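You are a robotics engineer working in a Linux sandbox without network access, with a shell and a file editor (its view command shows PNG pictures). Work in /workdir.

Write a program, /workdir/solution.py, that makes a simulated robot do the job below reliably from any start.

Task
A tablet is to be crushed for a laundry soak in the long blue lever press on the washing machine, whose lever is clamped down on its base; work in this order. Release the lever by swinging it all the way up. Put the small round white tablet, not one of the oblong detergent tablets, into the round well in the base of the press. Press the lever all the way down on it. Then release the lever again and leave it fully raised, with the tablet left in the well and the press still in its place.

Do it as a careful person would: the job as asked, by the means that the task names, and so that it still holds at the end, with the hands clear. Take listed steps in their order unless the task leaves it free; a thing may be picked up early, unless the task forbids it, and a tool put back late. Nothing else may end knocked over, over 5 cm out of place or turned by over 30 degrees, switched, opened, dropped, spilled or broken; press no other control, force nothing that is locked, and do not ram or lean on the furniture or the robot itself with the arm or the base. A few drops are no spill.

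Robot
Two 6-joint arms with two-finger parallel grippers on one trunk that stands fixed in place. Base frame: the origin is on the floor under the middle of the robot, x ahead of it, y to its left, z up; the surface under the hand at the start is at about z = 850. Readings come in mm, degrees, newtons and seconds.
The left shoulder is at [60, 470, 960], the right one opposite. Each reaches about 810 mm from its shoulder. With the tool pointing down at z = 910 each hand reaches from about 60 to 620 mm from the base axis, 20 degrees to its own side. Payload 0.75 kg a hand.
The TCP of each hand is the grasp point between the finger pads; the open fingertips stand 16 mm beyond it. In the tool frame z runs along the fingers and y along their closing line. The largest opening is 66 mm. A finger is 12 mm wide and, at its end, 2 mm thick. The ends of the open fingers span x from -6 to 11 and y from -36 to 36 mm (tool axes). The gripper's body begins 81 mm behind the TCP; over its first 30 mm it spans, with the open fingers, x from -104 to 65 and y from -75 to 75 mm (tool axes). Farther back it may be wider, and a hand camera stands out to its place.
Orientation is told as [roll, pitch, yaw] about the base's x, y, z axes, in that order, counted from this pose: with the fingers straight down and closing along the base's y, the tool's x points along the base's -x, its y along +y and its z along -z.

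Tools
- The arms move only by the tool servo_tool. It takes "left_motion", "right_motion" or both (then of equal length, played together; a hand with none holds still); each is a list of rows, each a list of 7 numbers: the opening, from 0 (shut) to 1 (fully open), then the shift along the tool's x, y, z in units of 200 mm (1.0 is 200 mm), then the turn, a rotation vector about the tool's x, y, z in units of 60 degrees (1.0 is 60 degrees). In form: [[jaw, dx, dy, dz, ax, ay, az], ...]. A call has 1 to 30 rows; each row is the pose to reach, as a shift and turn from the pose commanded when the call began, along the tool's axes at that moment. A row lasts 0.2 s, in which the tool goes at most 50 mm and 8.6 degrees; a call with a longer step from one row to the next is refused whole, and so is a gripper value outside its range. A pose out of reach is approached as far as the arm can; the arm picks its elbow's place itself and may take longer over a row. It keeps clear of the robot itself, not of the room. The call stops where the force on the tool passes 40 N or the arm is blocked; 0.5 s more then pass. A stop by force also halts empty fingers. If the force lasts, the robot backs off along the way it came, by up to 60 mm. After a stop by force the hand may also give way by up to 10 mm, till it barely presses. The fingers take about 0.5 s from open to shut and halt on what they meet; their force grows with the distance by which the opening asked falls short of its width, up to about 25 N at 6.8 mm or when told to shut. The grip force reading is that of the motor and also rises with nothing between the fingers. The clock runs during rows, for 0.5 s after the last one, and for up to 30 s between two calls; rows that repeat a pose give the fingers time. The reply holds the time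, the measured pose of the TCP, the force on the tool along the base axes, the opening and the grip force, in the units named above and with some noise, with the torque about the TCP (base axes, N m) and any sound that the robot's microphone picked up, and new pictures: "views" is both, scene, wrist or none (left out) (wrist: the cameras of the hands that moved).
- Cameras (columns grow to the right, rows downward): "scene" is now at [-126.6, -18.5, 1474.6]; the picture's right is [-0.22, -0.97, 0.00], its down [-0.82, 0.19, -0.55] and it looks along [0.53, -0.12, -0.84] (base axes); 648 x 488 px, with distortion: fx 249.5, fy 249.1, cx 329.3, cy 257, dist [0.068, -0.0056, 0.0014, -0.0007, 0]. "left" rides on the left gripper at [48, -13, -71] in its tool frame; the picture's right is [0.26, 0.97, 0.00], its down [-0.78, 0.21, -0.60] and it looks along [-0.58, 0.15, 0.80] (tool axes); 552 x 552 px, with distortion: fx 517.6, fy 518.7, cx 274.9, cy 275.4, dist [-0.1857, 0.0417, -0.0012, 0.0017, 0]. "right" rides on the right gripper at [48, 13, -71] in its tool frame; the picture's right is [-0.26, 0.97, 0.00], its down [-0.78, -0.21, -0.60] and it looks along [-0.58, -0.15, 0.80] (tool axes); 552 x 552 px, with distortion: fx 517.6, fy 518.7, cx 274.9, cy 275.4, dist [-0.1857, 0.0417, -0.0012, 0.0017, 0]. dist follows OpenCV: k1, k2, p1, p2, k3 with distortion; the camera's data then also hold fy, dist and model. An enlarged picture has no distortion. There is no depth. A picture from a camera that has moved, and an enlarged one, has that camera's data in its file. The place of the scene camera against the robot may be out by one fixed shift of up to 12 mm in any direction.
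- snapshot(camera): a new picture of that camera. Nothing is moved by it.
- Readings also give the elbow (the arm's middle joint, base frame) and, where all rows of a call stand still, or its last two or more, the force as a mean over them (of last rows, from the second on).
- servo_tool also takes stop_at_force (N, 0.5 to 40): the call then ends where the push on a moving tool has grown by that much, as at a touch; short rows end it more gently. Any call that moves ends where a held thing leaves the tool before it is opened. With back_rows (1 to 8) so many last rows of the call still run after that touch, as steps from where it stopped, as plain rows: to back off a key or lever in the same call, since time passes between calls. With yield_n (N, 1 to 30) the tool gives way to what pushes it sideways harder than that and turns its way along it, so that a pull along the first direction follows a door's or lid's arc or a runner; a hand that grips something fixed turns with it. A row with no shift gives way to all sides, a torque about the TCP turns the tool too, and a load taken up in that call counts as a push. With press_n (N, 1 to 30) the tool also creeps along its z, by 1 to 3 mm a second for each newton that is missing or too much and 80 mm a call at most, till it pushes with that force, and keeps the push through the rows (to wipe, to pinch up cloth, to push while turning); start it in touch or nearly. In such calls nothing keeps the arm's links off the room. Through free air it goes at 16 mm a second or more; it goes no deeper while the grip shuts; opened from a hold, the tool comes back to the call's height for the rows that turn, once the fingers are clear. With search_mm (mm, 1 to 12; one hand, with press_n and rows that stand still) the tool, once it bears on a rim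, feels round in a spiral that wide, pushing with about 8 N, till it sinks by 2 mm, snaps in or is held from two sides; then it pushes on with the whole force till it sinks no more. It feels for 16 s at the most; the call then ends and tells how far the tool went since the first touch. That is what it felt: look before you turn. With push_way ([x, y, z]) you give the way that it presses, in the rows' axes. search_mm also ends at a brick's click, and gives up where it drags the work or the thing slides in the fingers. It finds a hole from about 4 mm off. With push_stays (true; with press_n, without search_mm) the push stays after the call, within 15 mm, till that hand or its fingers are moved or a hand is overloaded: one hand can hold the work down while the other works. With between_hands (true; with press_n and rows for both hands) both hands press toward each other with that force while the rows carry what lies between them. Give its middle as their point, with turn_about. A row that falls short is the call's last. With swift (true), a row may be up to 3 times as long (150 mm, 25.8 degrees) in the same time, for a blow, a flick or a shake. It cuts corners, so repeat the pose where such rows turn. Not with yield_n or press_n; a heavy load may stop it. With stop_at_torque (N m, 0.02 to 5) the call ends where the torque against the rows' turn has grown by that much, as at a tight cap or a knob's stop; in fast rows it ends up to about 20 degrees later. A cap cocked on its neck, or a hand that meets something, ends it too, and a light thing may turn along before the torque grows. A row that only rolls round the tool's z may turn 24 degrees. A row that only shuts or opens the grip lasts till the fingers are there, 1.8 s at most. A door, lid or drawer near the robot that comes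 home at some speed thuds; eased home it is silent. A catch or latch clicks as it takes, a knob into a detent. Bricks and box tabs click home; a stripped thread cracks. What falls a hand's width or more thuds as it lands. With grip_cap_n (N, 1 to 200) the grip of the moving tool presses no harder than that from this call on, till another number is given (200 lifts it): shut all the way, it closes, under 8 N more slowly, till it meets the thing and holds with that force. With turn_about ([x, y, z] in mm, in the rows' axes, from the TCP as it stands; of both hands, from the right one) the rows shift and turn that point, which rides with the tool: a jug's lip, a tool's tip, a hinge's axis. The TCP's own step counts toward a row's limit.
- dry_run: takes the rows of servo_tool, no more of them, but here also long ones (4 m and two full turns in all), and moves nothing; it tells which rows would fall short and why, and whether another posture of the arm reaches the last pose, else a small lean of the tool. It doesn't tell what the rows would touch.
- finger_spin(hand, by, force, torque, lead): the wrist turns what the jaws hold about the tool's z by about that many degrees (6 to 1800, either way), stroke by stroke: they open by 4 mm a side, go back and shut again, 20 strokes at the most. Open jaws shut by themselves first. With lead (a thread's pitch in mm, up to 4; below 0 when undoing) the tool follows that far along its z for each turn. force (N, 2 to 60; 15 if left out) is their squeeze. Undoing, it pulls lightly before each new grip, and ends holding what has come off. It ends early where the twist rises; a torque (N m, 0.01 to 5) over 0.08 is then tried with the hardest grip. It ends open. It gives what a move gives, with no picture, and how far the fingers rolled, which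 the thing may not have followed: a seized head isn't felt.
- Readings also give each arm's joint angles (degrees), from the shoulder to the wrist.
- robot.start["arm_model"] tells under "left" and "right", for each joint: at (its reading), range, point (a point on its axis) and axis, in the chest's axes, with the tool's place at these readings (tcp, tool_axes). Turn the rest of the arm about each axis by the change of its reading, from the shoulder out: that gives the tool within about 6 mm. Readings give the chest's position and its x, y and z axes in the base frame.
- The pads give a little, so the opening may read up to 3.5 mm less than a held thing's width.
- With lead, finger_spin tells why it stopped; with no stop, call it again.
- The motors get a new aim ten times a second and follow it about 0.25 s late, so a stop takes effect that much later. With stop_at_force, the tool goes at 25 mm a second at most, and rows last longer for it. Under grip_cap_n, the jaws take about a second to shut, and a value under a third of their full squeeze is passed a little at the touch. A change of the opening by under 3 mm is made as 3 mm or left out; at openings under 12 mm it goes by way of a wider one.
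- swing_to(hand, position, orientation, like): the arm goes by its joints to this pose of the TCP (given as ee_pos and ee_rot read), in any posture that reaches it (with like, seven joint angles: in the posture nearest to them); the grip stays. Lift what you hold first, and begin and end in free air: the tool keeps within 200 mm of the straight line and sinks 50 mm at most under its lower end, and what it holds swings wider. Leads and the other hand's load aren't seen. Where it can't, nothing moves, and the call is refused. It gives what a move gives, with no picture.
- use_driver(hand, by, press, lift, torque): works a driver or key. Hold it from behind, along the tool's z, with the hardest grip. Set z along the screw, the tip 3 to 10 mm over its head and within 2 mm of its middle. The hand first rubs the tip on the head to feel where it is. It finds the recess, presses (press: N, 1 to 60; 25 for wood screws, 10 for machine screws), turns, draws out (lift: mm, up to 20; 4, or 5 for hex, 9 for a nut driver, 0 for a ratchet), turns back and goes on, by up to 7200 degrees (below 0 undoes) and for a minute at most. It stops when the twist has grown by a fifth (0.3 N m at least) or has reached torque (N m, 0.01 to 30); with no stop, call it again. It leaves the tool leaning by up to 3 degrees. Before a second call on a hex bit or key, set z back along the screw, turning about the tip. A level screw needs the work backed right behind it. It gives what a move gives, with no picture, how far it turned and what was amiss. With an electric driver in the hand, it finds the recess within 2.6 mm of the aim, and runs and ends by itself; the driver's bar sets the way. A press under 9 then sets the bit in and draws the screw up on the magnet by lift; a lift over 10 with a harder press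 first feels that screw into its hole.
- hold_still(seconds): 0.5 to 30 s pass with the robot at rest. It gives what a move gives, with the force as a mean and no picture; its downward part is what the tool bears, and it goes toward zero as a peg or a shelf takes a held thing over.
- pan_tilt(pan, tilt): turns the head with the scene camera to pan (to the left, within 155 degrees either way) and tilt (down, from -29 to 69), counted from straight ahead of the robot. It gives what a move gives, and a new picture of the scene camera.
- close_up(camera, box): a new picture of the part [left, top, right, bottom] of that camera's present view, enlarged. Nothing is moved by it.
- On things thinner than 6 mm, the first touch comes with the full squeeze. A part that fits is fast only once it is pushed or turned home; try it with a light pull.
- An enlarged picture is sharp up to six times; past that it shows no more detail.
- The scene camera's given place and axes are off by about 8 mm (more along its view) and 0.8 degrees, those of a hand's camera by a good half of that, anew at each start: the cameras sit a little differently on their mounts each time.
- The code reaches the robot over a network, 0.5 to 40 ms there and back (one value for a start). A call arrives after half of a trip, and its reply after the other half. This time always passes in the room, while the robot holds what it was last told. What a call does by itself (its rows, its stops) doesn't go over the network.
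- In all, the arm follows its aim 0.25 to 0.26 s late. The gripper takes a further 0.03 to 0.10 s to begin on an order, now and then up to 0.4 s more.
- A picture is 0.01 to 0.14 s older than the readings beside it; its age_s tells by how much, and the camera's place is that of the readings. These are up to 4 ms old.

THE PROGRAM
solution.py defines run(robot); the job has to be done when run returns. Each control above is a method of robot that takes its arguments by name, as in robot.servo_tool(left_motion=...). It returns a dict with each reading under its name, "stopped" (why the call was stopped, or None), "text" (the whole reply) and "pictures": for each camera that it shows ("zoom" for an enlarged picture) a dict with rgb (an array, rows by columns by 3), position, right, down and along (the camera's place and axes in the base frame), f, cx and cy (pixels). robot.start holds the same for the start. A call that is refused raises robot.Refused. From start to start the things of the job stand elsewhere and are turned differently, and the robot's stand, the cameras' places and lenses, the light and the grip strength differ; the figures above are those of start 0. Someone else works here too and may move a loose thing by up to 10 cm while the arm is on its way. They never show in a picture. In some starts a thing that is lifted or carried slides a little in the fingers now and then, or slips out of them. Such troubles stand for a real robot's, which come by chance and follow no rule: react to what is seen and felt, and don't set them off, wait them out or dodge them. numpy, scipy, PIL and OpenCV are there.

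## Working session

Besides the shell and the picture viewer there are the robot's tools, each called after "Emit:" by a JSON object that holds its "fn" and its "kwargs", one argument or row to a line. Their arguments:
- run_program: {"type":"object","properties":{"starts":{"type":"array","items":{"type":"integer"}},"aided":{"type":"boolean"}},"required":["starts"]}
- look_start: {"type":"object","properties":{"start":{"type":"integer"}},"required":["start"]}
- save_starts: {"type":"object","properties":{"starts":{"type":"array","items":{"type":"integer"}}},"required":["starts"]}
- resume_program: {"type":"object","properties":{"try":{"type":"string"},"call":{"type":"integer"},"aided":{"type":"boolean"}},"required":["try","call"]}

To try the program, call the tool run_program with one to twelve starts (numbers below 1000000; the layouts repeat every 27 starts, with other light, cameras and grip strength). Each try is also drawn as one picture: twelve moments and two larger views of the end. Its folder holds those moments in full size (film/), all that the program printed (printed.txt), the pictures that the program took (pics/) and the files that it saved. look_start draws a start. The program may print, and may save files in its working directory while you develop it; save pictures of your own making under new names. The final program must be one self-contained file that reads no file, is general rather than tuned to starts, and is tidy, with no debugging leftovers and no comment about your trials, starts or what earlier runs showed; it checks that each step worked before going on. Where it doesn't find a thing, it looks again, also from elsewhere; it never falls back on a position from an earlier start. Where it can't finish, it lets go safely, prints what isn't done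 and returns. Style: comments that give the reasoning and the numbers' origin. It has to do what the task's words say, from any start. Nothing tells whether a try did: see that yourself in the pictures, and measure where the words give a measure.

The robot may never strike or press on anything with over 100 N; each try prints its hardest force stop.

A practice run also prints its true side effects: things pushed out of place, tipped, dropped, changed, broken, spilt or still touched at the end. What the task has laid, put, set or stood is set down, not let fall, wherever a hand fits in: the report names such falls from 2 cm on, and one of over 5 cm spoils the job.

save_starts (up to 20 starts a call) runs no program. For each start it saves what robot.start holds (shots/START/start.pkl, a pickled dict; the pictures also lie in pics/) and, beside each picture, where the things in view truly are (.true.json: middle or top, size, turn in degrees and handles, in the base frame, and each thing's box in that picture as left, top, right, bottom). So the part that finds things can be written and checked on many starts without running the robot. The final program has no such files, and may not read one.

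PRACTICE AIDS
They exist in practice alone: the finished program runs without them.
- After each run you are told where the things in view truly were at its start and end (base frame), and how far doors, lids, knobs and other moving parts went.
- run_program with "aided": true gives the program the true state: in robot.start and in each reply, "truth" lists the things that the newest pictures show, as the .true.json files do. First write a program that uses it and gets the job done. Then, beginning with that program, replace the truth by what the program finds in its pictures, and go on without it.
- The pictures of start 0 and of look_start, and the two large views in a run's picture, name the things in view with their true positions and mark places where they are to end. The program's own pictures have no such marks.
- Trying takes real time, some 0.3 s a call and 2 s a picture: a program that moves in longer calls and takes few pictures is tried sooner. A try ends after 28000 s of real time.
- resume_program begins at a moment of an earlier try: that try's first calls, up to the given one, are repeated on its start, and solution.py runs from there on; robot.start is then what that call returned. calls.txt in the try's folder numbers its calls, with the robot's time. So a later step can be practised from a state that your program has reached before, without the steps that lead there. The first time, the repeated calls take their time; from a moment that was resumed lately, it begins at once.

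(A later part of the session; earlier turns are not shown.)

```bash
cd /workdir/dev; wc -l p*.py; cat p2_arm.py p3_press.py
```

```text
     8 p0_head.py
   122 p1_geo.py
   295 p2_arm.py
   354 p3_press.py
   318 p3_v1.py
   187 p4_hook.py
   323 p4_lever.py
    83 p4_old.py
   251 p4_old2.py
   268 p4_old3.py
   278 p4_pinch.py
   245 p4_spanner.py
   190 p4_v1.py
   261 p4_v2.py
   280 p4_v3.py
   294 p4_v4.py
   242 p5_tablet.py
   130 p5_v1.py
   196 p5_v2.py
   246 p5_v3.py
   244 p5_v4.py
    80 p6_main.py
    47 p6_v1.py
    70 p6_v2.py
    75 p6_v3.py
    59 p6_v4.py
  5146 total

# ------------------------------------------------------------------ the arms

FULL_OPEN = 66.0
# Each joint is a spring with friction. Unloaded, its command lies SAG beyond
# its reading, and DRAG farther in the direction in which it last moved
# (measured with slow staircase moves).
SAG = np.array([0.0, -1.5, -0.15, 0.0, 0.0, 0.0])
DRAG = np.array([0.2, 1.2, 0.45, 0.2, 0.3, 0.2])
STIFFNESS = np.array([2.5, 3.4, 8.0, 0.9, 2.0, 0.26])       # N m a degree: force readings against lags
# Outline of a fingertip as the hand camera sees it: tool x, distance outward
# from the gripping face, tool z (fitted to pictures of the open hand).
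FINGER_OUTLINE = np.array([[11.9, 6.7, -2.0], [7.9, 0.0, 16.0], [-2.5, 0.0, 16.0], [-6.7, 0.0, -9.0]])
HEEL = np.array([-2.5, 0.0, 16.0])          # its corner away from the camera: lowest when the hand leans
# High up and off to its own side, an arm hides nothing from the scene camera.
PARK = np.array([25.0, -10.0, 85.0, 0.0, 75.0, 40.0])


def play(moves, **options):
    """Play joint commands as rows: equally many for each arm in `moves`. False if the robot stopped the call."""
    arms = list(moves)
    path, ahead = [np.array([arm.command for arm in arms])], list(np.stack([moves[arm] for arm in arms], axis=1))
    while ahead:                            # steps are cut until each is within a row's 50 mm and 8.6 degrees
        size = np.abs(ahead[0] - path[-1]).max() / 12
        for arm, before, after in zip(arms, path[-1], ahead[0]):
            (p0, r0), (p1, r1) = arm.forward(before), arm.forward(after)
            size = max(size, np.linalg.norm(p1 - p0) / 48, np.linalg.norm(rotvec(r1 @ r0.T)) / 8.3)
        if size > 1:
            ahead[:1] = np.linspace(path[-1], ahead[0], int(size) + 2)[1:]
        else:
            path.append(ahead.pop(0))
    for first in range(1, len(path), 30):
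        chunk, motions = np.array(path[first:first + 30]), {}
        for arm, commands in zip(arms, chunk.transpose(1, 0, 2)):
            p0, r0 = arm.forward(arm.command)
            rows = [[arm.opening / FULL_OPEN, *((p - p0) @ r0 / 200), *(rotvec(r0.T @ r) / 60)]
                    for p, r in map(arm.forward, commands)]
            motions[arm.side + "_motion"] = np.array(rows).tolist()
        try:
            reply = arms[0].robot.servo_tool(**motions, **options)
        except arms[0].robot.Refused as refusal:
            raise Slip(f"a move was refused ({refusal})")
        for arm, command in zip(arms, chunk[-1]):
            arm.command = command
        for arm in (arms[0], arms[0].other):
            arm.read(reply)
            if reply["stopped"]:            # a stop resets the commands of both arms, moving or not
                arm.command = arm.q + SAG
        if reply["stopped"]:
            say(reply["stopped"][:75])
            return False
    return True


class Arm:
    """One arm, driven in joint space so that its friction can be allowed for.

    `offset` is the estimate of true minus read joint angles; the poses given
    to and returned by this class are true ones.
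    """

    JOINTS = [0, 1, 3, 4, 5, 6]             # the third of the seven readings is a dummy

    def __init__(self, robot, side):
        self.robot, self.side, self.other = robot, side, None
        self.sign = 1 if side == "left" else -1
        model = robot.start["arm_model"][side]
        chest = np.array(robot.start["chest axes"]).T
        origin = np.array(robot.start["chest position"])
        self.at = np.array(model["at"])[self.JOINTS]
        self.limits = np.array(model["range"])[self.JOINTS].T + [[4], [-4]]
        self.points = np.array(model["point"])[self.JOINTS] @ chest.T + origin
        self.axes = unit(np.array(model["axis"])[self.JOINTS] @ chest.T)
        self.tcp = chest @ model["tcp"] + origin
        u, _, vt = np.linalg.svd(chest @ np.array(model["tool_axes"]).T)
        self.tool = u @ vt
        self.shoulder = self.points[1]
        self.offset = np.zeros(6)
        self.opening = FULL_OPEN
        self.read(robot.start)
        self.command = self.q + SAG
        self.mount = Camera(robot.start["pictures"][side]).within(*self.forward(self.q))

    def read(self, reply):
        """Take in a reply. The tool's pose is told more finely than the joints, so they are refined by it."""
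        self.reply = reply
        rough = np.array(reply[self.side + "_joint angles"])[self.JOINTS]
        told = np.array(reply[self.side + "_ee_pos"]), from_rpy(reply[self.side + "_ee_rot"])
        self.q = self.inverse(*told, rough, bounded=False)[0]
        self.width = reply[self.side + "_gripper_width"]
        self.force = np.array(reply[self.side + "_wrist_force"], float)
        self.torque = np.array(reply[self.side + "_wrist_torque"], float)

    def forward(self, q, jacobian=False):
        rot, shift, axes, points = np.eye(3), np.zeros(3), [], []
        for axis, point, angle in zip(self.axes, self.points, q - self.at):
            axes.append(rot @ axis)
            points.append(rot @ point + shift)
            rot = rot @ turn(*(axis * angle))
            shift = points[-1] - rot @ point
        tcp = rot @ self.tcp + shift
        if not jacobian:
            return tcp, rot @ self.tool
        return tcp, rot @ self.tool, np.hstack([np.radians(np.cross(axes, tcp - np.array(points))), axes]).T

    def inverse(self, position, rot, q, bounded=True):
        """Joint angles near q for a pose, and by how much they miss it (a degree counts as 2 mm)."""
        weight = np.array([1, 1, 1, 2, 2, 2.0])
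        for _ in range(40):
            now, now_rot, jac = self.forward(q, jacobian=True)
            miss = np.r_[position - now, rotvec(rot @ now_rot.T)] * weight
            jac = jac * weight[:, None]
            step = np.linalg.solve(jac.T @ jac + 0.02 * np.eye(6), jac.T @ miss)
            if np.abs(step).max() < 0.005:
                break
            q = q + step * min(1, 15 / np.abs(step).max())
            if bounded:
                q = np.clip(q, *self.limits)
        return q, np.linalg.norm(miss)

    def joints_for(self, position, rot, near=None):
        """Joint readings at which the tool truly has this pose, and the miss."""
        q, miss = self.inverse(np.asarray(position, float), rot, (self.q if near is None else near) + self.offset)
        return q - self.offset, miss

    def pivot(self, q, point, position, edge):
        """Joint readings near q that put a point of the tool at a position, its jaws' faces along `edge`.

        Shoulder and elbow stay as they are, until the wrist is nearly straight. Their
        friction is ten times that of the other joints, and shows in the force reading.
        """
        q, rested = q + self.offset, [1, 2] if q[4] > 25 else [4]
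        for _ in range(12):
            tcp, rot, jac = self.forward(q, jacobian=True)
            spin = np.radians(jac[3:].T)
            jac = np.column_stack([jac[:3].T + np.cross(spin, rot @ point), 100 * np.cross(spin, rot[:, 1]) @ edge]).T
            jac[:, rested] = 0
            miss = np.r_[position - tcp - rot @ point, -100 * rot[:, 1] @ edge]
            q = np.clip(q + np.linalg.solve(jac.T @ jac + 0.01 * np.eye(6), jac.T @ miss), *self.limits)
        check(np.linalg.norm(miss) < 3, "the lever is out of reach")
        return q - self.offset

    def posture_for(self, position, rot):
        """Joint readings for a pose far from the present one; the wrist roll may lie anywhere between its stops."""
        way = position - self.shoulder
        pan = np.degrees(np.arctan2(-self.sign * way[1], way[0]))
        found = [self.joints_for(position, rot, np.array([pan, 30, 70, forearm, 60, roll]))
                 for forearm, roll in product((-70, 0, 70), (-120, 0, 120))]
        q, miss = min(found, key=lambda f: f[1] + 10 * (f[0][4] < 0))       # one wrist branch throughout
        check(miss < 6, f"the {self.side} hand can't reach {np.round(position)}")
        return q

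    @property
    def pose(self):
        return self.forward(self.q + self.offset)

    def camera(self, picture, offset=None):
        position, rot = self.forward(self.q + (self.offset if offset is None else offset))
        return Camera(picture, position + rot @ self.mount.position, rot @ self.mount.axes)

    def snapshot(self):
        """A picture with fresh readings beside it, since the joints creep at rest."""
        self.send([self.command], views="wrist")
        return self.reply["pictures"][self.side]

    def send(self, commands, **options):
        return play({self: commands}, **options)

    def strain(self, q, force, at=(0, 0, 0), torque=0):
        """How far the commands must lie beyond the joints for a point of the tool to push and twist (N mm) so hard."""
        _, rot, jac = self.forward(q + self.offset, jacobian=True)
        return (np.degrees(jac[:3]).T @ force + jac[3:].T @ (np.cross(rot @ at, force) + torque)) / 1000 / STIFFNESS

    def follow(self, poses, **options):
        """Pass through true poses, one a row, each joint led by the lag that its direction of travel needs."""
        path = [self.q]
        for position, rot in poses:
            q, miss = self.joints_for(position, rot, path[-1])
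            check(miss < 6, f"the {self.side} hand can't reach {np.round(position)}")
            path.append(q)
        return self.track(path[1:], **options)

    def travel(self, goal, **options):
        """Straight move in joint space, some degrees a row."""
        rows = int((np.abs(goal - self.q) / [3, 3, 4, 6, 6, 8]).max()) + 1
        return self.track(np.linspace(self.q, goal, rows + 1)[1:], **options)

    def track(self, path, **options):
        q, lag, commands = self.q, self.command - self.q, []
        for ahead in path:
            # A tenth of the dead zone's travel is enough to call it a reversal.
            lag = np.clip(lag + 10 * (ahead - q), SAG - DRAG, SAG + DRAG)
            commands.append(ahead + lag)
            q = ahead
        return self.send(commands + commands[-1:], **options)

    def go(self, position, rot=None, step=20.0, **options):
        """Straight move, `step` mm a row."""
        p0, r0 = self.pose
        swing = np.zeros(3) if rot is None else rotvec(rot @ r0.T)
        rows = int(max(np.linalg.norm(position - p0) / step, np.linalg.norm(swing) / 5)) + 1
        return self.follow([(p0 + (position - p0) * k, turn(*(swing * k)) @ r0)
                            for k in np.arange(1, rows + 1) / rows], **options)

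    def settle(self, position, rot, within=1.0, tries=6):
        """Trim the pose by the readings. A joint that must reverse gets most of its dead zone at once."""
        goal = self.joints_for(position, rot)[0]
        for _ in range(tries):
            if np.linalg.norm(self.pose[0] - position) < within:
                return True
            error, lag = goal - self.q, self.command - self.q
            way = np.sign(error) * (np.abs(error) > 0.05)
            lag = np.where(way * (lag - SAG) < 0.7 * DRAG * np.abs(way), SAG + 0.7 * DRAG * way, lag)
            lag = np.clip(lag, SAG - 1.3 * DRAG - 0.3, SAG + 1.3 * DRAG + 0.3)
            if not self.send([goal + lag] * 2):
                break
        return np.linalg.norm(self.pose[0] - position) < within

    def jaws(self, opening, rows=4, **options):
        self.opening = float(np.clip(opening, 0, FULL_OPEN))
        return self.send([self.command] * rows, **options)

    def swing(self, q):
        """Joint move through free air. Its goal is absolute, so the commanded pose is known again after it."""
        position, rot = self.forward(q)
        try:
            self.read(self.robot.swing_to(hand=self.side, position=position.tolist(), orientation=to_rpy(rot).tolist(),
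                                          like=np.insert(q, 2, 0.0).tolist()))
            self.command = q
        except self.robot.Refused:
            check(self.travel(q), f"the {self.side} arm is blocked")

    def park(self):
        self.opening = FULL_OPEN
        self.travel(PARK)
        self.swing(PARK)

    def finger_lines(self, width):
        """Points on the outline of both fingertips, and the outline's direction at them."""
        points, ways = [], []
        for side in (-1, 1):
            corners = (FINGER_OUTLINE + [0, width / 2, 0]) * [1, side, 1]
            for a, b, count in zip(corners, corners[1:], (10, 5, 10)):
                points += [a + (b - a) * t for t in np.linspace(0.15, 0.85, count)]
                ways += [side * (b - a)] * count
        return np.array(points), np.array(ways)

    def find_mount(self, pictures):
        """Measure where the camera sits against the fingertips, from pictures of the open hand.

        The mount is off by several millimetres, more than the tablet is
        thick. The fingers are black in every picture, so the brightest of all
        shows them against something light.
        """
        bright = gaussian_filter(np.max([p["rgb"].max(axis=2) for p in pictures], axis=0).astype(float), 1)
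        points, ways = self.finger_lines(self.width)
        error, spread = np.zeros(6), np.array([3.5, 3.0, 5.0, 0.3, 0.3, 0.3])
        for reach in (50, 25, 12, 6):
            camera = self.mount.nudged(error)
            pixels = camera.project(points)
            normals = unit(camera.project(points + 0.01 * ways) - pixels) @ [[0, 1], [-1, 0]]
            found, edges = find_steps(bright, pixels, normals, reach, 6,
                                      lambda a, b: (sample(bright, a) < 105) & (sample(bright, b) > 90))

            def misfit(e):
                return np.r_[((self.mount.nudged(e).project(points) - edges) * normals).sum(axis=1)[found], e / spread]

            error = least_squares(misfit, error, loss="soft_l1", f_scale=reach / 6).x
        fitting = (np.abs(misfit(error)[:-6]) < 2).sum()
        if fitting >= 35:
            self.mount = self.mount.nudged(error)
        return fitting >= 35

    def calibrate(self):
        """Park the arm and find its camera's mount; against other backgrounds, if the first is too dark."""
        pictures = [self.robot.start["pictures"][self.side]]
        for inward in (0, 15, 30):
            self.swing(PARK + [inward, 0, 0, 0, inward, 0])
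            pictures.append(self.snapshot())
            if self.find_mount(pictures):
                return
        raise Trouble(f"the {self.side} fingertips aren't to be seen")

    def finger_mask(self, shape):
        """Where the fingers cover the picture, with 6 px to spare."""
< truncated lines 314-419 >
...strong, (2 * model - halo)[v:v + height, u:u + width], cv2.TM_CCORR)
            _, score, _, corner = cv2.minMaxLoc(match)
            origin = camera.on_level(camera.project(origin) + np.subtract(corner, (u, v)), TOP_Z)[0]
        else:
            score /= max(model.sum(), 3000)                 # a sliver at the picture's edge doesn't count
            if score > best_score:
                best, best_score = [*origin[:2], heading, angle], score
    return best


class PressEdges:
    """The edges of the press that a camera should see: its outline, and the far half of the well's rim."""

    def __init__(self, camera, angle, blue, hidden):
        self.blue, self.hidden = blue, hidden
        eye, parts = camera.position, press_parts(angle)
        ram = (HINGE + parts[LEVER][3] @ RAM, np.array([18, 18, 9.0]), 0, parts[LEVER][3])
        marks = contour_marks(eye, parts)
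        points, outward, along = contour(eye, parts, marks)
        free = ~crosses(eye, points, ram) | (np.linalg.norm(points - eye, axis=1) < np.linalg.norm(ram[0] - eye) - 20)
        for index, part in enumerate(parts):
            free &= (marks[:, 0] == index) | ~crosses(eye, points + 1.5 * outward, part)
        around = np.radians(np.arange(0, 360, 8))
        spokes = np.column_stack([np.cos(around), np.sin(around), 0 * around])
        rim = [WELL[0], 0, RIM_Z] + RIM_RADIUS * spokes
        far = ((rim - eye) * spokes).sum(axis=1) > 0
        for part in parts[1:] + [ram]:
            far &= ~crosses(eye, rim + 1.5 * spokes, part) & ~crosses(eye, rim - 1.5 * spokes, part)
        across = unit(np.cross(np.cross(UP, spokes), rim - eye))
        inward = -across * np.sign((across * spokes).sum(axis=1))[:, None]     # from blue to steel
        self.marks, self.rim = marks[free], rim[far]
        points, outward = np.vstack([points[free], rim[far]]), np.vstack([outward[free], inward[far]])
        self.pixels = camera.project(points)
        self.normals = unit(camera.project(points + 0.5 * outward) - self.pixels)
        self.expected = ((sample(hidden, self.pixels) == 0) & (sample(hidden, self.pixels + 5 * self.normals) == 0)
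                         & ((points - eye) @ camera.axes[:, 2] > 20))
        # Pixels of outline that each mark stands for: few where an edge is seen end-on.
        along = np.vstack([along[free], np.cross(UP, spokes)[far]])
        self.lengths = np.linalg.norm(camera.project(points + 4 * along) - self.pixels, axis=1) * self.expected
        # An edge fits within 2 px, or from close by within the 1.5 mm to which the model's roundings are good.
        self.tolerance = np.maximum(2.0, 1.5 * camera.focal[0] / np.linalg.norm(points - eye, axis=1))
        self.on_lever = np.r_[self.marks[:, 0] == LEVER, np.zeros(len(self.rim), bool)]
        self.found, self.edges = self.expected, self.pixels

    def seek(self, reach):
        """Find each edge by itself, within `reach` pixels."""
        def blue_to_other(inside, outside):
            return ((sample(self.blue, inside) > 22) & (sample(self.blue, outside) < 28)
                    & (sample(self.hidden, inside) == 0) & (sample(self.hidden, outside) == 0))

        found, self.edges = find_steps(-self.blue, self.pixels, self.normals, reach, 4, blue_to_other)
        self.found = found & self.expected

    def seek_whole(self, reach):
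        """Shift the outline as a whole to where it best has blue inside and none outside."""
        shifts = np.array(list(product(range(-reach, reach + 1, 8), repeat=2)))
        pixels, normals = self.pixels[self.expected] + shifts[:, None], self.normals[self.expected]
        score = sum((sample(self.blue, pixels - gap * normals) > 40) & (sample(self.blue, pixels + gap * normals) < 28)
                    for gap in (8, 16, 30)) @ self.lengths[self.expected]
        self.edges = self.pixels + shifts[np.argmax(score - 0.5 * np.linalg.norm(shifts, axis=1))]

    def misfit(self, camera, angle):
        """Pixels from each edge of the model to the one found; 0 where none was."""
        points = np.vstack([contour(camera.position, press_parts(angle), self.marks)[0], self.rim])
        return np.where(self.found, ((camera.project(points) - self.edges) * self.normals).sum(axis=1), 0)


class World:
    """A Kalman estimate of the press's place and of the errors of the robot's own readings.

    Every look at the press refines both, so a hand that has looked at it from
    close by knows its fingertips against the press to about a millimetre.
    """

    PRESS, SCENE = slice(0, 3), slice(3, 9)                 # x, y, heading; shift and turn of the scene camera
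    # The side view is always taken in one posture. With joint offsets of its
    # own, which then stay the same, it tells truly how far the press has moved.
    OFFSETS = {"left": slice(9, 15), "right": slice(15, 21), "side view": slice(21, 27)}
    HOME = slice(27, 29)                    # where the press belongs; this too is known better with every look
    # What the robot's data sheet allows the scene camera, and joint offsets
    # that give the hands its few millimetres and 2 to 6 degrees.
    SPREAD = np.array([30, 30, 10] + [10, 10, 10, 0.8, 0.8, 0.8] + [0.7, 0.7, 1.0, 2.5, 2.5, 3.0] * 3 + [1, 1])
    # What those offsets leave unexplained in a single look.
    LOOK_SPREAD = np.array([0.5, 0.5, 0.5, 0.25, 0.25, 0.25])

    def __init__(self, robot):
        self.robot = robot
        self.left, self.right = Arm(robot, "left"), Arm(robot, "right")
        self.left.other, self.right.other = self.right, self.left
        self.state = np.zeros(len(self.SPREAD))
        self.covariance = np.diag(self.SPREAD ** 2)
        right, side = self.OFFSETS["right"], self.OFFSETS["side view"]      # one arm, so mostly the same offsets
        self.covariance[right, side] = self.covariance[side, right] = 0.85 * self.covariance[right, right]
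        self.looked_from, self.overview = {}, None
        self.left_astray = None             # how far from home the hands left the press; None while they move it
        self.angle, self.presses = 0.0, 0   # the lever's angle; how often it has been pressed on the tablet
        self.friction, self.pinning = 3000.0, 30.0          # N mm that the hinge takes; most newtons on the base

    def frame(self, state=None):
        x, y, heading = (self.state if state is None else state)[self.PRESS]
        return np.array([x, y, TOP_Z]), turn(z=heading)

    def place(self, point):
        """A point of the press in the base frame."""
        origin, rot = self.frame()
        return origin + rot @ point

    def local(self, point):
        """A point of the base frame in that of the press."""
        origin, rot = self.frame()
        return (point - origin) @ rot

    @property
    def astray(self):
        return self.state[:2] - self.state[self.HOME]

    def set_home(self):
        """The press belongs where it is now: that part of the state becomes a copy of its place, errors and all."""
        copy = np.r_[:self.HOME.start, 0, 1]
        self.state, self.covariance = self.state[copy], self.covariance[np.ix_(copy, copy)]
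        self.covariance[self.HOME, self.HOME] += 0.1 * np.eye(2)
        self.left_astray = np.zeros(2)

    def scene_camera(self, picture, state=None):
        return Camera(picture).nudged((self.state if state is None else state)[self.SCENE])

    def loosen(self, place, heading):
        """Allow for the press having moved since the last look."""
        self.covariance[self.PRESS, self.PRESS] += np.diag([place ** 2, place ** 2, heading ** 2])

    def update(self, picture, arm=None, view=None, angle_spread=1.0):
        """Fit the press in a hand's picture, or with no arm in a scene picture. False if it doesn't fit."""
        blue = blueness(picture["rgb"])
        hidden = arm.finger_mask(blue.shape) if arm else np.zeros(blue.shape)
        hidden = np.maximum(hidden, cv2.morphologyEx(((picture["rgb"].max(axis=2) < 70) & (blue < 8)).astype(float),
                                                     cv2.MORPH_OPEN, np.ones((15, 15))))     # the other hand
        if arm:                             # the offsets change with the posture, so the newest look counts most
            own, moved = self.OFFSETS[view], np.abs(arm.q - self.looked_from.get(view, arm.q)).max()
            self.covariance[own, own] += np.diag(self.SPREAD[own] * min(moved / 100, 0.5)) ** 2
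            self.looked_from[view] = arm.q
        # Fitted are the state, this look's own error and the lever's angle, all in units of their spread.
        size = len(self.state)
        prior = np.r_[self.state, np.zeros(6), np.clip(self.angle, 0, LEVER_TRAVEL)]
        root = block_diag(np.linalg.cholesky(self.covariance), np.diag(self.LOOK_SPREAD * (1 if arm else 0.1)), angle_spread)

        def unpack(z):
            s = prior + root @ z
            if arm:
                camera = arm.camera(picture, s[own]).nudged(s[size:-1], about=arm.pose[0])
            else:
                camera = self.scene_camera(picture, s).nudged(s[size:-1])
            return camera.within(*self.frame(s)), s[-1]

        def refine(wide, angle_guess):
            z = np.r_[np.zeros(size + 6), angle_guess]
            for reach in wide + (40, 24, 12, 6, 4):
                edges = PressEdges(*unpack(z), blue, hidden)
                if reach in wide:
                    edges.seek_whole(reach)
                else:
                    edges.seek(reach)
                for _ in range(4):                          # Gauss-Newton with Cauchy weights
                    misfit = edges.misfit(*unpack(z))
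                    jac = np.array([edges.misfit(*unpack(z + 1e-3 * e)) - misfit for e in np.eye(len(z))]).T / 1e-3
                    weight = np.minimum(edges.lengths / 6, 1) / ((reach / 5) ** 2 + misfit ** 2)
                    information = jac.T @ (jac * weight[:, None]) + np.eye(len(z))
                    z = z - np.linalg.solve(information, jac.T @ (weight * misfit) + z)
            edges.seek(10)
            fitting = edges.lengths * (edges.found & (np.abs(edges.misfit(*unpack(z))) < edges.tolerance))
            # The share of the outline that fits, lever and rest alike; 250 px is the least that is trusted.
            share = min(fitting.sum() / max(edges.lengths.sum(), 250),
                        (fitting[edges.on_lever].sum() + 60) / (edges.lengths[edges.on_lever].sum() + 60))
            note(share - z @ z / 400, unpack(z), edges, fitting > 0, z)
            return share - z @ z / 400, z, information

        # Before its first look a hand can be 25 mm off, which takes the wide search.
        fits = []
        for start in (((), 0), ((144, 64), 0), ((64,), 1.5), ((64,), -1.5)):
            fits.append(refine(*start))
            if fits[-1][0] > 0.88:
                break
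        quality, z, information = max(fits, key=lambda fit: fit[0])
        if quality < 0.5:
            return False
        result = prior + root @ z
        self.state, self.angle = result[:size], result[-1]
        self.covariance = (root @ np.linalg.solve(information, root.T))[:size, :size]
        for hand in (self.left, self.right):
            hand.offset = self.state[self.OFFSETS[hand.side]]
        return True

    def look(self, arm, angle_spread=1.0, view=None):
        """Refine the estimate by a hand's picture; a second one is fitted more freely."""
        if not self.update(arm.snapshot(), arm, view or arm.side, angle_spread):
            self.loosen(8, 3)
            check(self.update(arm.snapshot(), arm, view or arm.side, 2 * angle_spread), "the press isn't where it was")

    def side_look(self):
        """Look with base and lever in one picture, from 330 mm to the side: that tells the lever's angle best."""
        hand = self.right
        rot = self.frame()[1] @ leaning(24, 75) @ turn(z=180)
        eye = self.place([25, 0, 80]) - 330 * rot @ hand.mount.axes[:, 2]
        hand.opening = FULL_OPEN
        check(hand.travel(hand.posture_for(eye - rot @ hand.mount.position, rot)), "the way to the side view is blocked")
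        self.look(hand, angle_spread=5, view="side view")
        say(f'side view {self.angle:.1f} {self.astray} {self.state[2]:.1f}',tru(self))

    def zoom(self, points, margin):
        """An enlarged scene picture round these points of the room."""
        height, width = self.overview["rgb"].shape[:2]
        pixels = self.scene_camera(self.overview).project(points)
        low, high = pixels.min(axis=0) - margin, pixels.max(axis=0) + margin
        box = np.clip(np.r_[low, high], 0, [width, height, width, height])
        return self.robot.close_up(camera="scene", box=[int(v) for v in box])["pictures"]["zoom"]

    def survey(self):
        """Find the press in the scene camera, with both hands out of the way; from other head poses if need be."""
        wide = [[x, y, TOP_Z + z] for x in (250, 680) for y in (-200, 200) for z in (0, 150)]
        angles, angle_spread = [self.angle], 3.0
        for pan, tilt in ((0, 45), (0, 45), (20, 35), (-20, 55)):
            self.overview = self.robot.pan_tilt(pan=pan, tilt=tilt)["pictures"]["scene"]
            found = rough_press(self.scene_camera(self.zoom(wide, 0)), angles)
            if found is not None:
                if np.linalg.norm(found[:2] - self.state[:2]) > 15 or abs(found[2] - self.state[2]) > 8:
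                    self.state[self.PRESS] = found[:3]
                    self.loosen(20, 6)
                self.loosen(8, 3)
                self.angle = found[3]
                corners = [self.place(middle + axes @ (corner * half))
                           for middle, half, _, axes in press_parts(self.angle) for corner in CUBE]
                if self.update(self.zoom(corners, 14), angle_spread=angle_spread):
                    return
            angles, angle_spread = np.arange(0, LEVER_TRAVEL + 1, 10), 8.0
        raise Trouble("the press isn't to be seen")

    def start_over(self):
        """Park both hands and find the press and its lever anew."""
        for _ in range(3):
            self.right.park()
            self.left.park()
            self.survey()
            with suppress(Slip):
                self.side_look()
                if self.left_astray is not None and np.linalg.norm(self.astray - self.left_astray) > 20:
                    self.set_home()         # someone else has moved it, so that is its place now
                self.left_astray = self.astray
                return
        raise Trouble("the press isn't to be seen from the side")

    def persist(self, step, *arguments):
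        """Do a step of the job. After a slip, look at everything anew and go on from how things then stand."""
        for _ in range(6):
            try:
                return step(*arguments)
            except Slip as slip:
                complaint = str(slip)
                print(f"{complaint}; looking again")
                self.start_over()
        raise Trouble(complaint)
```

```bash
cd /workdir/dev; cat p4_lever.py
```

```text
# ------------------------------------------------------------------ the lever
# The press weighs 4 N and stands loose on a slippery top, and its hinge takes
# 2 to 4 N m. So the left hand pins the base while one open finger of the right
# hand takes the lever's end round.

BASE_TOP = 11.0
RESTING = 10.0                              # newtons with which the base is pinned between strokes
TABLE_SHARE = 4.0                           # newtons of a level push that the machine's top takes
# Where the base is pinned (x, y, tilt, heading): beside the lever, far from the end that the press would
# tip over. That is the hinge's end when the lever is lifted, and the front when it is pulled from upright.
AT_FRONT, AT_HINGE = (-45, 21, 43, -97), (50, 28, 43, -70)
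# Pushed level, the press would turn about a pin beside the lever; once that is out of the way, the pin goes in line.
IN_LINE = (-55, 2, 43, -97)
LEVER_LENGTH, LEVER_MIDDLE, LEVER_HALF = 190.0, 1.0, 5.2    # its mid-plane lies 1 mm over the hinge
END_RADIUS = 177.0                          # where the fingertip meets it
WAYPOINTS = (38, 72)                        # the wrist alone takes the fingertip through about 35 degrees
RUN_UP = 21.0                               # from here the lever goes down in small steps
OVER_TABLET, PAST_TABLET = 14.5, 6.5        # the ram meets a tablet at 8 to 14 degrees, by its place in the well
NUDGE = 0.4                                 # degrees of aim: about 3 N more on the tablet
# By how much more than a free lever it may trail its aim in each press on the tablet: from about 12 N
# on the tablet to just under what splinters one. The last press only feels whether it has crumbled.
FIRMNESS = (1.6, 2.1, 2.5, 2.9, 3.3, 1.6)
FRICTION_RANGE = (1500, 4300)               # N mm; more would take the hold past the robot's 40 N
GIVE = 0.47                                 # degrees by which the lever trails its aim for each newton missing
FROM_FRONT = np.array([[0, 0, 1.0], [-1, 0, 0], [0, -1, 0]])    # level, one finger over the other, camera to the right
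# The fingertip that works: the lower one pushes from the front, the far one pulls from the side.
WORKING_TIP = {1: np.array([2.7, FULL_OPEN / 2, 16]), -1: HEEL + [0, FULL_OPEN / 2, 0]}


class Hold:
    """The left hand pins the base for the length of a `with` block.

    Its jaws close level, so that it bears on the edge of its pads: they have
    three times the friction of a finger's back.
    """

    def __init__(self, world, spot):
        self.world, self.hand, self.spot = world, world.left, spot
        self.pinned = None                  # the joints as the fingertip bears on the base
        self.way_out = []

    def __enter__(self):
        try:
            self.pin()
            self.recentre()
        except Slip:
            self.let_go()
            raise
        return self

    def __exit__(self, failure, *_):
        try:
            if failure is None:
                self.recentre()
                self.world.left_astray = self.world.astray
        finally:
            self.let_go()

    def pose(self, back=0.0, up=0.0):
        x, y, tilt, heading = self.spot
        rot = self.world.frame()[1] @ leaning(tilt, heading)
        return self.world.place([x, y, BASE_TOP + up]) - rot @ (HEEL + [0, 0, back]), rot

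    def fingertip(self):
        position, rot = self.hand.pose
        return position + rot @ HEEL

    def pressing(self, newtons, against=np.zeros(3)):
        """The command with which the hand stays put, presses down this hard, and meets a push on the press."""
        level = against * [1, 1, 0]
        back = -unit(level) * np.clip(np.linalg.norm(level) - TABLE_SHARE, 0, 0.65 * newtons)
        down, back = (self.hand.strain(self.pinned, force, HEEL) for force in (-newtons * UP, back))
        # The elbow is stiff enough unaided, and its share would bring the force reading near the limit.
        return self.pinned + SAG + down + back * [1, 1, 0, 1, 1, 1]

    def rest(self, newtons=RESTING):
        self.pinned = self.hand.q
        self.hand.send([self.pressing(newtons)] * 2)

    def pin(self):
        world, hand = self.world, self.hand
        position, rot = self.pose(back=80)
        self.way_out = [position, position + [0, 80, 60]]
        hand.opening = FULL_OPEN            # shut, the fingers fill the picture
        check(hand.travel(hand.posture_for(self.way_out[-1], rot)), "the way to the base is blocked")
        for back in (80, 42):
            check(hand.go(*self.pose(back)), "the way to the base is blocked")
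            world.look(hand)
        hand.jaws(0, rows=2)
        world.left_astray, self.pinned = None, hand.q
        self.bear_down()

    def step_to(self, spot):
        self.rest(0)
        check(self.hand.go(self.hand.pose[0] + 7 * UP), "the way to the base is blocked")
        self.spot = spot
        self.bear_down()

    def bear_down(self):
        hand = self.hand
        check(hand.go(*self.pose(back=8), step=10), "the way to the base is blocked")
        hand.settle(*self.pose(back=8), within=1.2)
        check(hand.go(*self.pose(up=-2), step=4), "the base was met too early")
        self.rest()
        self.rest()
        say('pin',self.world.local(self.fingertip()))
        # The looks leave the height of a stretched arm up to 6 mm out, mostly too low.
        check(-9 < self.fingertip()[2] - TOP_Z - BASE_TOP < 7, "the fingertip isn't on the base")

    def recentre(self):
        """The base creeps under the fingertip in a stroke. Slide it back to its place, if it is 5 mm off."""
        world, hand = self.world, self.hand
        way = np.r_[-world.astray, 0]
        if np.linalg.norm(way) < 5:
            return
        tip = self.fingertip()
        goal = hand.joints_for(hand.pose[0] + way, hand.pose[1])[0]
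        lag = SAG + np.clip(4 * (goal - hand.q), -DRAG, DRAG)
        force = -RESTING * UP + 2.5 * unit(way)
        commands = np.linspace(hand.q, goal, 3 + int(np.linalg.norm(way) / 5))[1:] + lag + hand.strain(goal, force, HEEL)
        undisturbed = hand.send([*commands, commands[-1]])
        self.rest()
        world.state[:2] += (self.fingertip() - tip)[:2]
        world.loosen(3, 2)
        say('drag',way[:2],(self.fingertip() - tip),tru(world))
        check(undisturbed, "the press wouldn't slide")

    def let_go(self):
        hand = self.hand
        with suppress(Slip):
            if self.pinned is not None:
                self.rest(0)
                position, rot = hand.pose
                hand.go(position - 15 * rot[:, 2])
            for position in self.way_out:
                hand.go(position)


class LeverWork:
    """The right hand works the lever, upward (way 1) or downward (way -1), for the length of a `with` block."""

    def __init__(self, hold, way):
        self.hold, self.way = hold, way
        self.world, self.hand, self.tip = hold.world, hold.world.right, WORKING_TIP[way]
        self.aimed, self.lag = None, None   # where a stroke has the joints, and their friction

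    def __enter__(self):
        """Bring the hand along its fingers toward the lever, looking at the press on the way."""
        world, hand = self.world, self.hand
        # From the front, the camera sees enough of the press only from where the lowered lever is taken.
        low = 0.0 if self.way > 0 and world.angle > 15 else None
        check(hand.travel(hand.posture_for(*self.stance(100, low))), "the way to the lever is blocked")
        world.look(hand, angle_spread=3)
        try:
            check(hand.go(*self.stance(40, low)), "the way to the lever is blocked")
            world.look(hand, angle_spread=2)
            if low is not None:
                check(hand.go(*self.stance(100, low)) and hand.go(*self.stance(100)), "the way to the lever is blocked")
            check(hand.go(*self.stance(25)), "the way to the lever is blocked")
        except Slip:
            self.leave()
            raise
        return self

    def __exit__(self, failure, *_):
        if failure:
            self.hand.send([self.hand.q + SAG] * 2)         # unloaded first
        self.leave()
        if not failure:
            self.world.side_look()

    def leave(self):
        """Draw the fingers away from the lever: upward when they lie on it, else back along themselves."""
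        position, rot = self.hand.pose
        with suppress(Slip):
            if self.way < 0 and self.world.angle < 20:
                self.hand.go(position + 40 * UP)
            else:
                self.hand.go(position - 35 * rot[:, 2])
                self.hand.go(position - 80 * rot[:, 2] + 30 * UP)

    def contact(self, angle, rot, gap=0.0):
        """Where the fingertip is with the lever at this angle; off its face, if the lever's end rests on the finger."""
        if self.way > 0:
            slope = np.degrees(np.arcsin(-rot[2, 2]))
            gap += (LEVER_LENGTH - END_RADIUS) * np.tan(np.radians(max(slope - angle, 0)))
        # A little to the left of the middle, since the base is held on its left.
        return self.world.place(HINGE + turn(y=angle) @ [-END_RADIUS, 5, LEVER_MIDDLE - self.way * (LEVER_HALF + gap)])

    def stance(self, back=0.0, angle=None):
        """The hand's pose before a stroke, or so far back from it."""
        angle = self.world.angle if angle is None else angle
        if self.way > 0:
            # Low down, a flatter hand would meet the robot's own table; high up, a steeper one is out of reach.
            dip = np.interp(angle, [0, 40, 72], [np.interp(self.world.state[0], [385, 430], [34, 28]), 25, 10])
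            # The last stroke swings the hand 35 degrees to the left, so it starts as far right as the arm's length allows.
            right = np.interp(np.linalg.norm((self.world.place(HINGE) - self.hand.shoulder)[:2]), [650, 700], [12, 0])
            heading = np.interp(angle, [50, 66, 90], [0, -right, 10 - right])
            rot, gap = turn(z=heading) @ turn(y=dip) @ FROM_FRONT, 4 + angle / 25
        else:
            rot, gap = leaning(np.interp(angle, [0, 38, 100], [40, 76, 92]), np.interp(angle, [38, 72, 100], [110, 90, 85])), 8
        return self.contact(angle, rot, gap) - rot @ (self.tip + [0, 0, back]) + 0.4 * max(back - 25, 0) * UP, rot

    def push(self, angle):
        """The force that moves the lever at this angle. Leaning on the hinge keeps a pulled press from tipping."""
        inward = np.interp(angle, [0, 30], [0.25, 0] if self.way > 0 else [0, 0.5])
        return self.world.frame()[1] @ turn(y=angle) @ [inward, 0, self.way] * self.world.friction / END_RADIUS

    def felt_angle(self):
        """The lever's angle by the fingertip that bears on it."""
        position, rot = self.hand.pose
        x, _, z = self.world.local(position + rot @ self.tip) - HINGE
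        return np.degrees(np.arctan2(z, -x) - np.arcsin((LEVER_MIDDLE - self.way * LEVER_HALF) / np.hypot(x, z)))

    def drive(self, angles, loads):
        """One call: the fingertip goes through these angles with these shares of the push, and the hold to match.

        False if the robot stopped it for the force; the base is then pinned less hard from there on.
        """
        world, hand, hold = self.world, self.hand, self.hold
        level = world.frame()[1][:, 1] if self.way > 0 else UP
        commands, holds, tip = [], [], hold.fingertip()
        for angle, load in zip(angles, loads):
            rot = hand.forward(self.aimed + hand.offset)[1]
            ahead = hand.pivot(self.aimed, self.tip, self.contact(angle, rot, gap=4 * (load == 0)), level)
            self.lag = np.clip(self.lag + 10 * (ahead - self.aimed), -DRAG, DRAG) * [1, 0, 0, 1, 1, 1]
            self.aimed, push = ahead, load * self.push(angle)
            commands.append(ahead + SAG + self.lag + hand.strain(ahead, push, self.tip))
            holds.append(hold.pressing(min(RESTING + 2 * np.linalg.norm(push), world.pinning), push))
        undisturbed = play({hand: commands, hold.hand: holds})
        moved = hold.fingertip() - tip
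        world.state[:2] += moved[:2]        # the press goes with the fingertip
        if loads[-1] >= 1:
            world.angle = np.clip(self.felt_angle(), 0, LEVER_TRAVEL)
            say(f'>{angles[-1]:.1f} felt {self.felt_angle():.2f} f{world.friction:.0f} H{moved} F{np.linalg.norm(hand.force):.0f},{np.linalg.norm(hold.hand.force):.0f}',tru(world),heard(hand))
        check(np.linalg.norm(moved) < 15 and abs(moved[2]) < 6, "the hold on the base gave way")
        if not undisturbed:
            world.pinning = max(world.pinning - 2, 22)
            hold.rest()
        return undisturbed

    def stroke(self, aim):
        """Set the fingertip to the lever, take up the force and move it to `aim`."""
        world, hand = self.world, self.hand
        check(hand.go(*self.stance(), step=10), "the fingers met the lever")
        hand.settle(*self.stance(), within=1.5, tries=3)
        self.hold.pinned, self.aimed, self.lag = self.hold.hand.q, hand.q, hand.command - hand.q - SAG
        angles = np.linspace(world.angle, aim, int(abs(aim - world.angle) / 4.5) + 2)
        world.loosen(5, 2)
        return self.drive([world.angle, world.angle, *angles], [0.2, 0.6, *np.ones(len(angles))])

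    def ease_off(self):
        self.drive([self.world.angle] * 2, [0.4, 0])

    def swing(self, goal):
        """Stroke by stroke to `goal`. By how much a free stroke falls short tells the hinge's friction."""
        world, way = self.world, self.way
        for _ in range(7):
            aim = next((w for w in WAYPOINTS[::way] if way * world.angle + 10 < way * w < way * goal), goal)
            if way > 0 and world.angle > 60:
                self.hold.step_to(IN_LINE)
            undisturbed = self.stroke(aim)
            shortfall = way * (aim - world.angle)
            if undisturbed and aim < LEVER_TRAVEL:
                world.friction = np.clip(world.friction + 0.7 * shortfall / GIVE * END_RADIUS, *FRICTION_RANGE)
            self.ease_off()
            if undisturbed and aim == goal and shortfall < 10:
                return
        raise Slip("the lever doesn't follow the finger")

    def nudge(self, aim, loads=(1, 1)):
        """Move the aim a little; returns by how much the lever then trails it."""
        check(self.drive([aim] * len(loads), loads), "the stroke was stopped")
        return self.world.angle - aim

    def pause(self):
        """Take both hands off the press for some seconds. The right arm keeps its posture, and so its friction."""
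        world, angle = self.world, self.world.angle
        self.drive([angle, angle, angle + 4, angle + 8], [0.4, 0, 0, 0])
        self.hold.let_go()
        world.robot.hold_still(seconds=4)
        say('  off',tru(world),trutab(world))
        self.hold.pin()
        self.drive([angle + 4, angle], [0, 0])

    def crush(self):
        """Press on the tablet, a little harder each time, till the ram goes through it.

        Pressed firmly, the tablet crumbles once the press is left alone, and only
        then does the lever go on. Forced in one go, it flies into splinters.
        """
        world = self.world
        aim = world.angle + 1
        check(self.stroke(aim), "the stroke was stopped")
        trails = [world.angle - aim]
        while world.angle > OVER_TABLET:
            aim -= 1
            trails.append(self.nudge(aim))
            check(trails[-1] < 6, "the lever doesn't go on")
        trail = free = np.median(trails[-4:])               # with nothing under the ram
        say('free',round(free,2),round(world.friction),trutab(world))
        while world.angle > PAST_TABLET:
            missing = free + FIRMNESS[world.presses] - trail
            if missing > 0:
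                aim -= min(missing + 0.1, NUDGE)
                trail = self.nudge(aim)
                continue
            world.presses += 1
            say('  extra',round(trail-free,2),round(world.angle,2),tru(world),trutab(world))
            if world.presses == len(FIRMNESS):
                break
            self.pause()
            aim = world.angle - free + 1    # light and slow at first, since the ram may lie on the tablet
            trail = self.nudge(aim, [0.2, 0.5, 0.8, 1, 1])
        self.ease_off()

    def press_home(self):
        """The last degrees, and 4 N more than the hinge's friction against the stop."""
        check(self.stroke(0.5), "the stroke was stopped")
        self.drive([0.5] * 4, 1 + np.array([2, 4, 4, 4]) * END_RADIUS / self.world.friction)
        self.ease_off()
```

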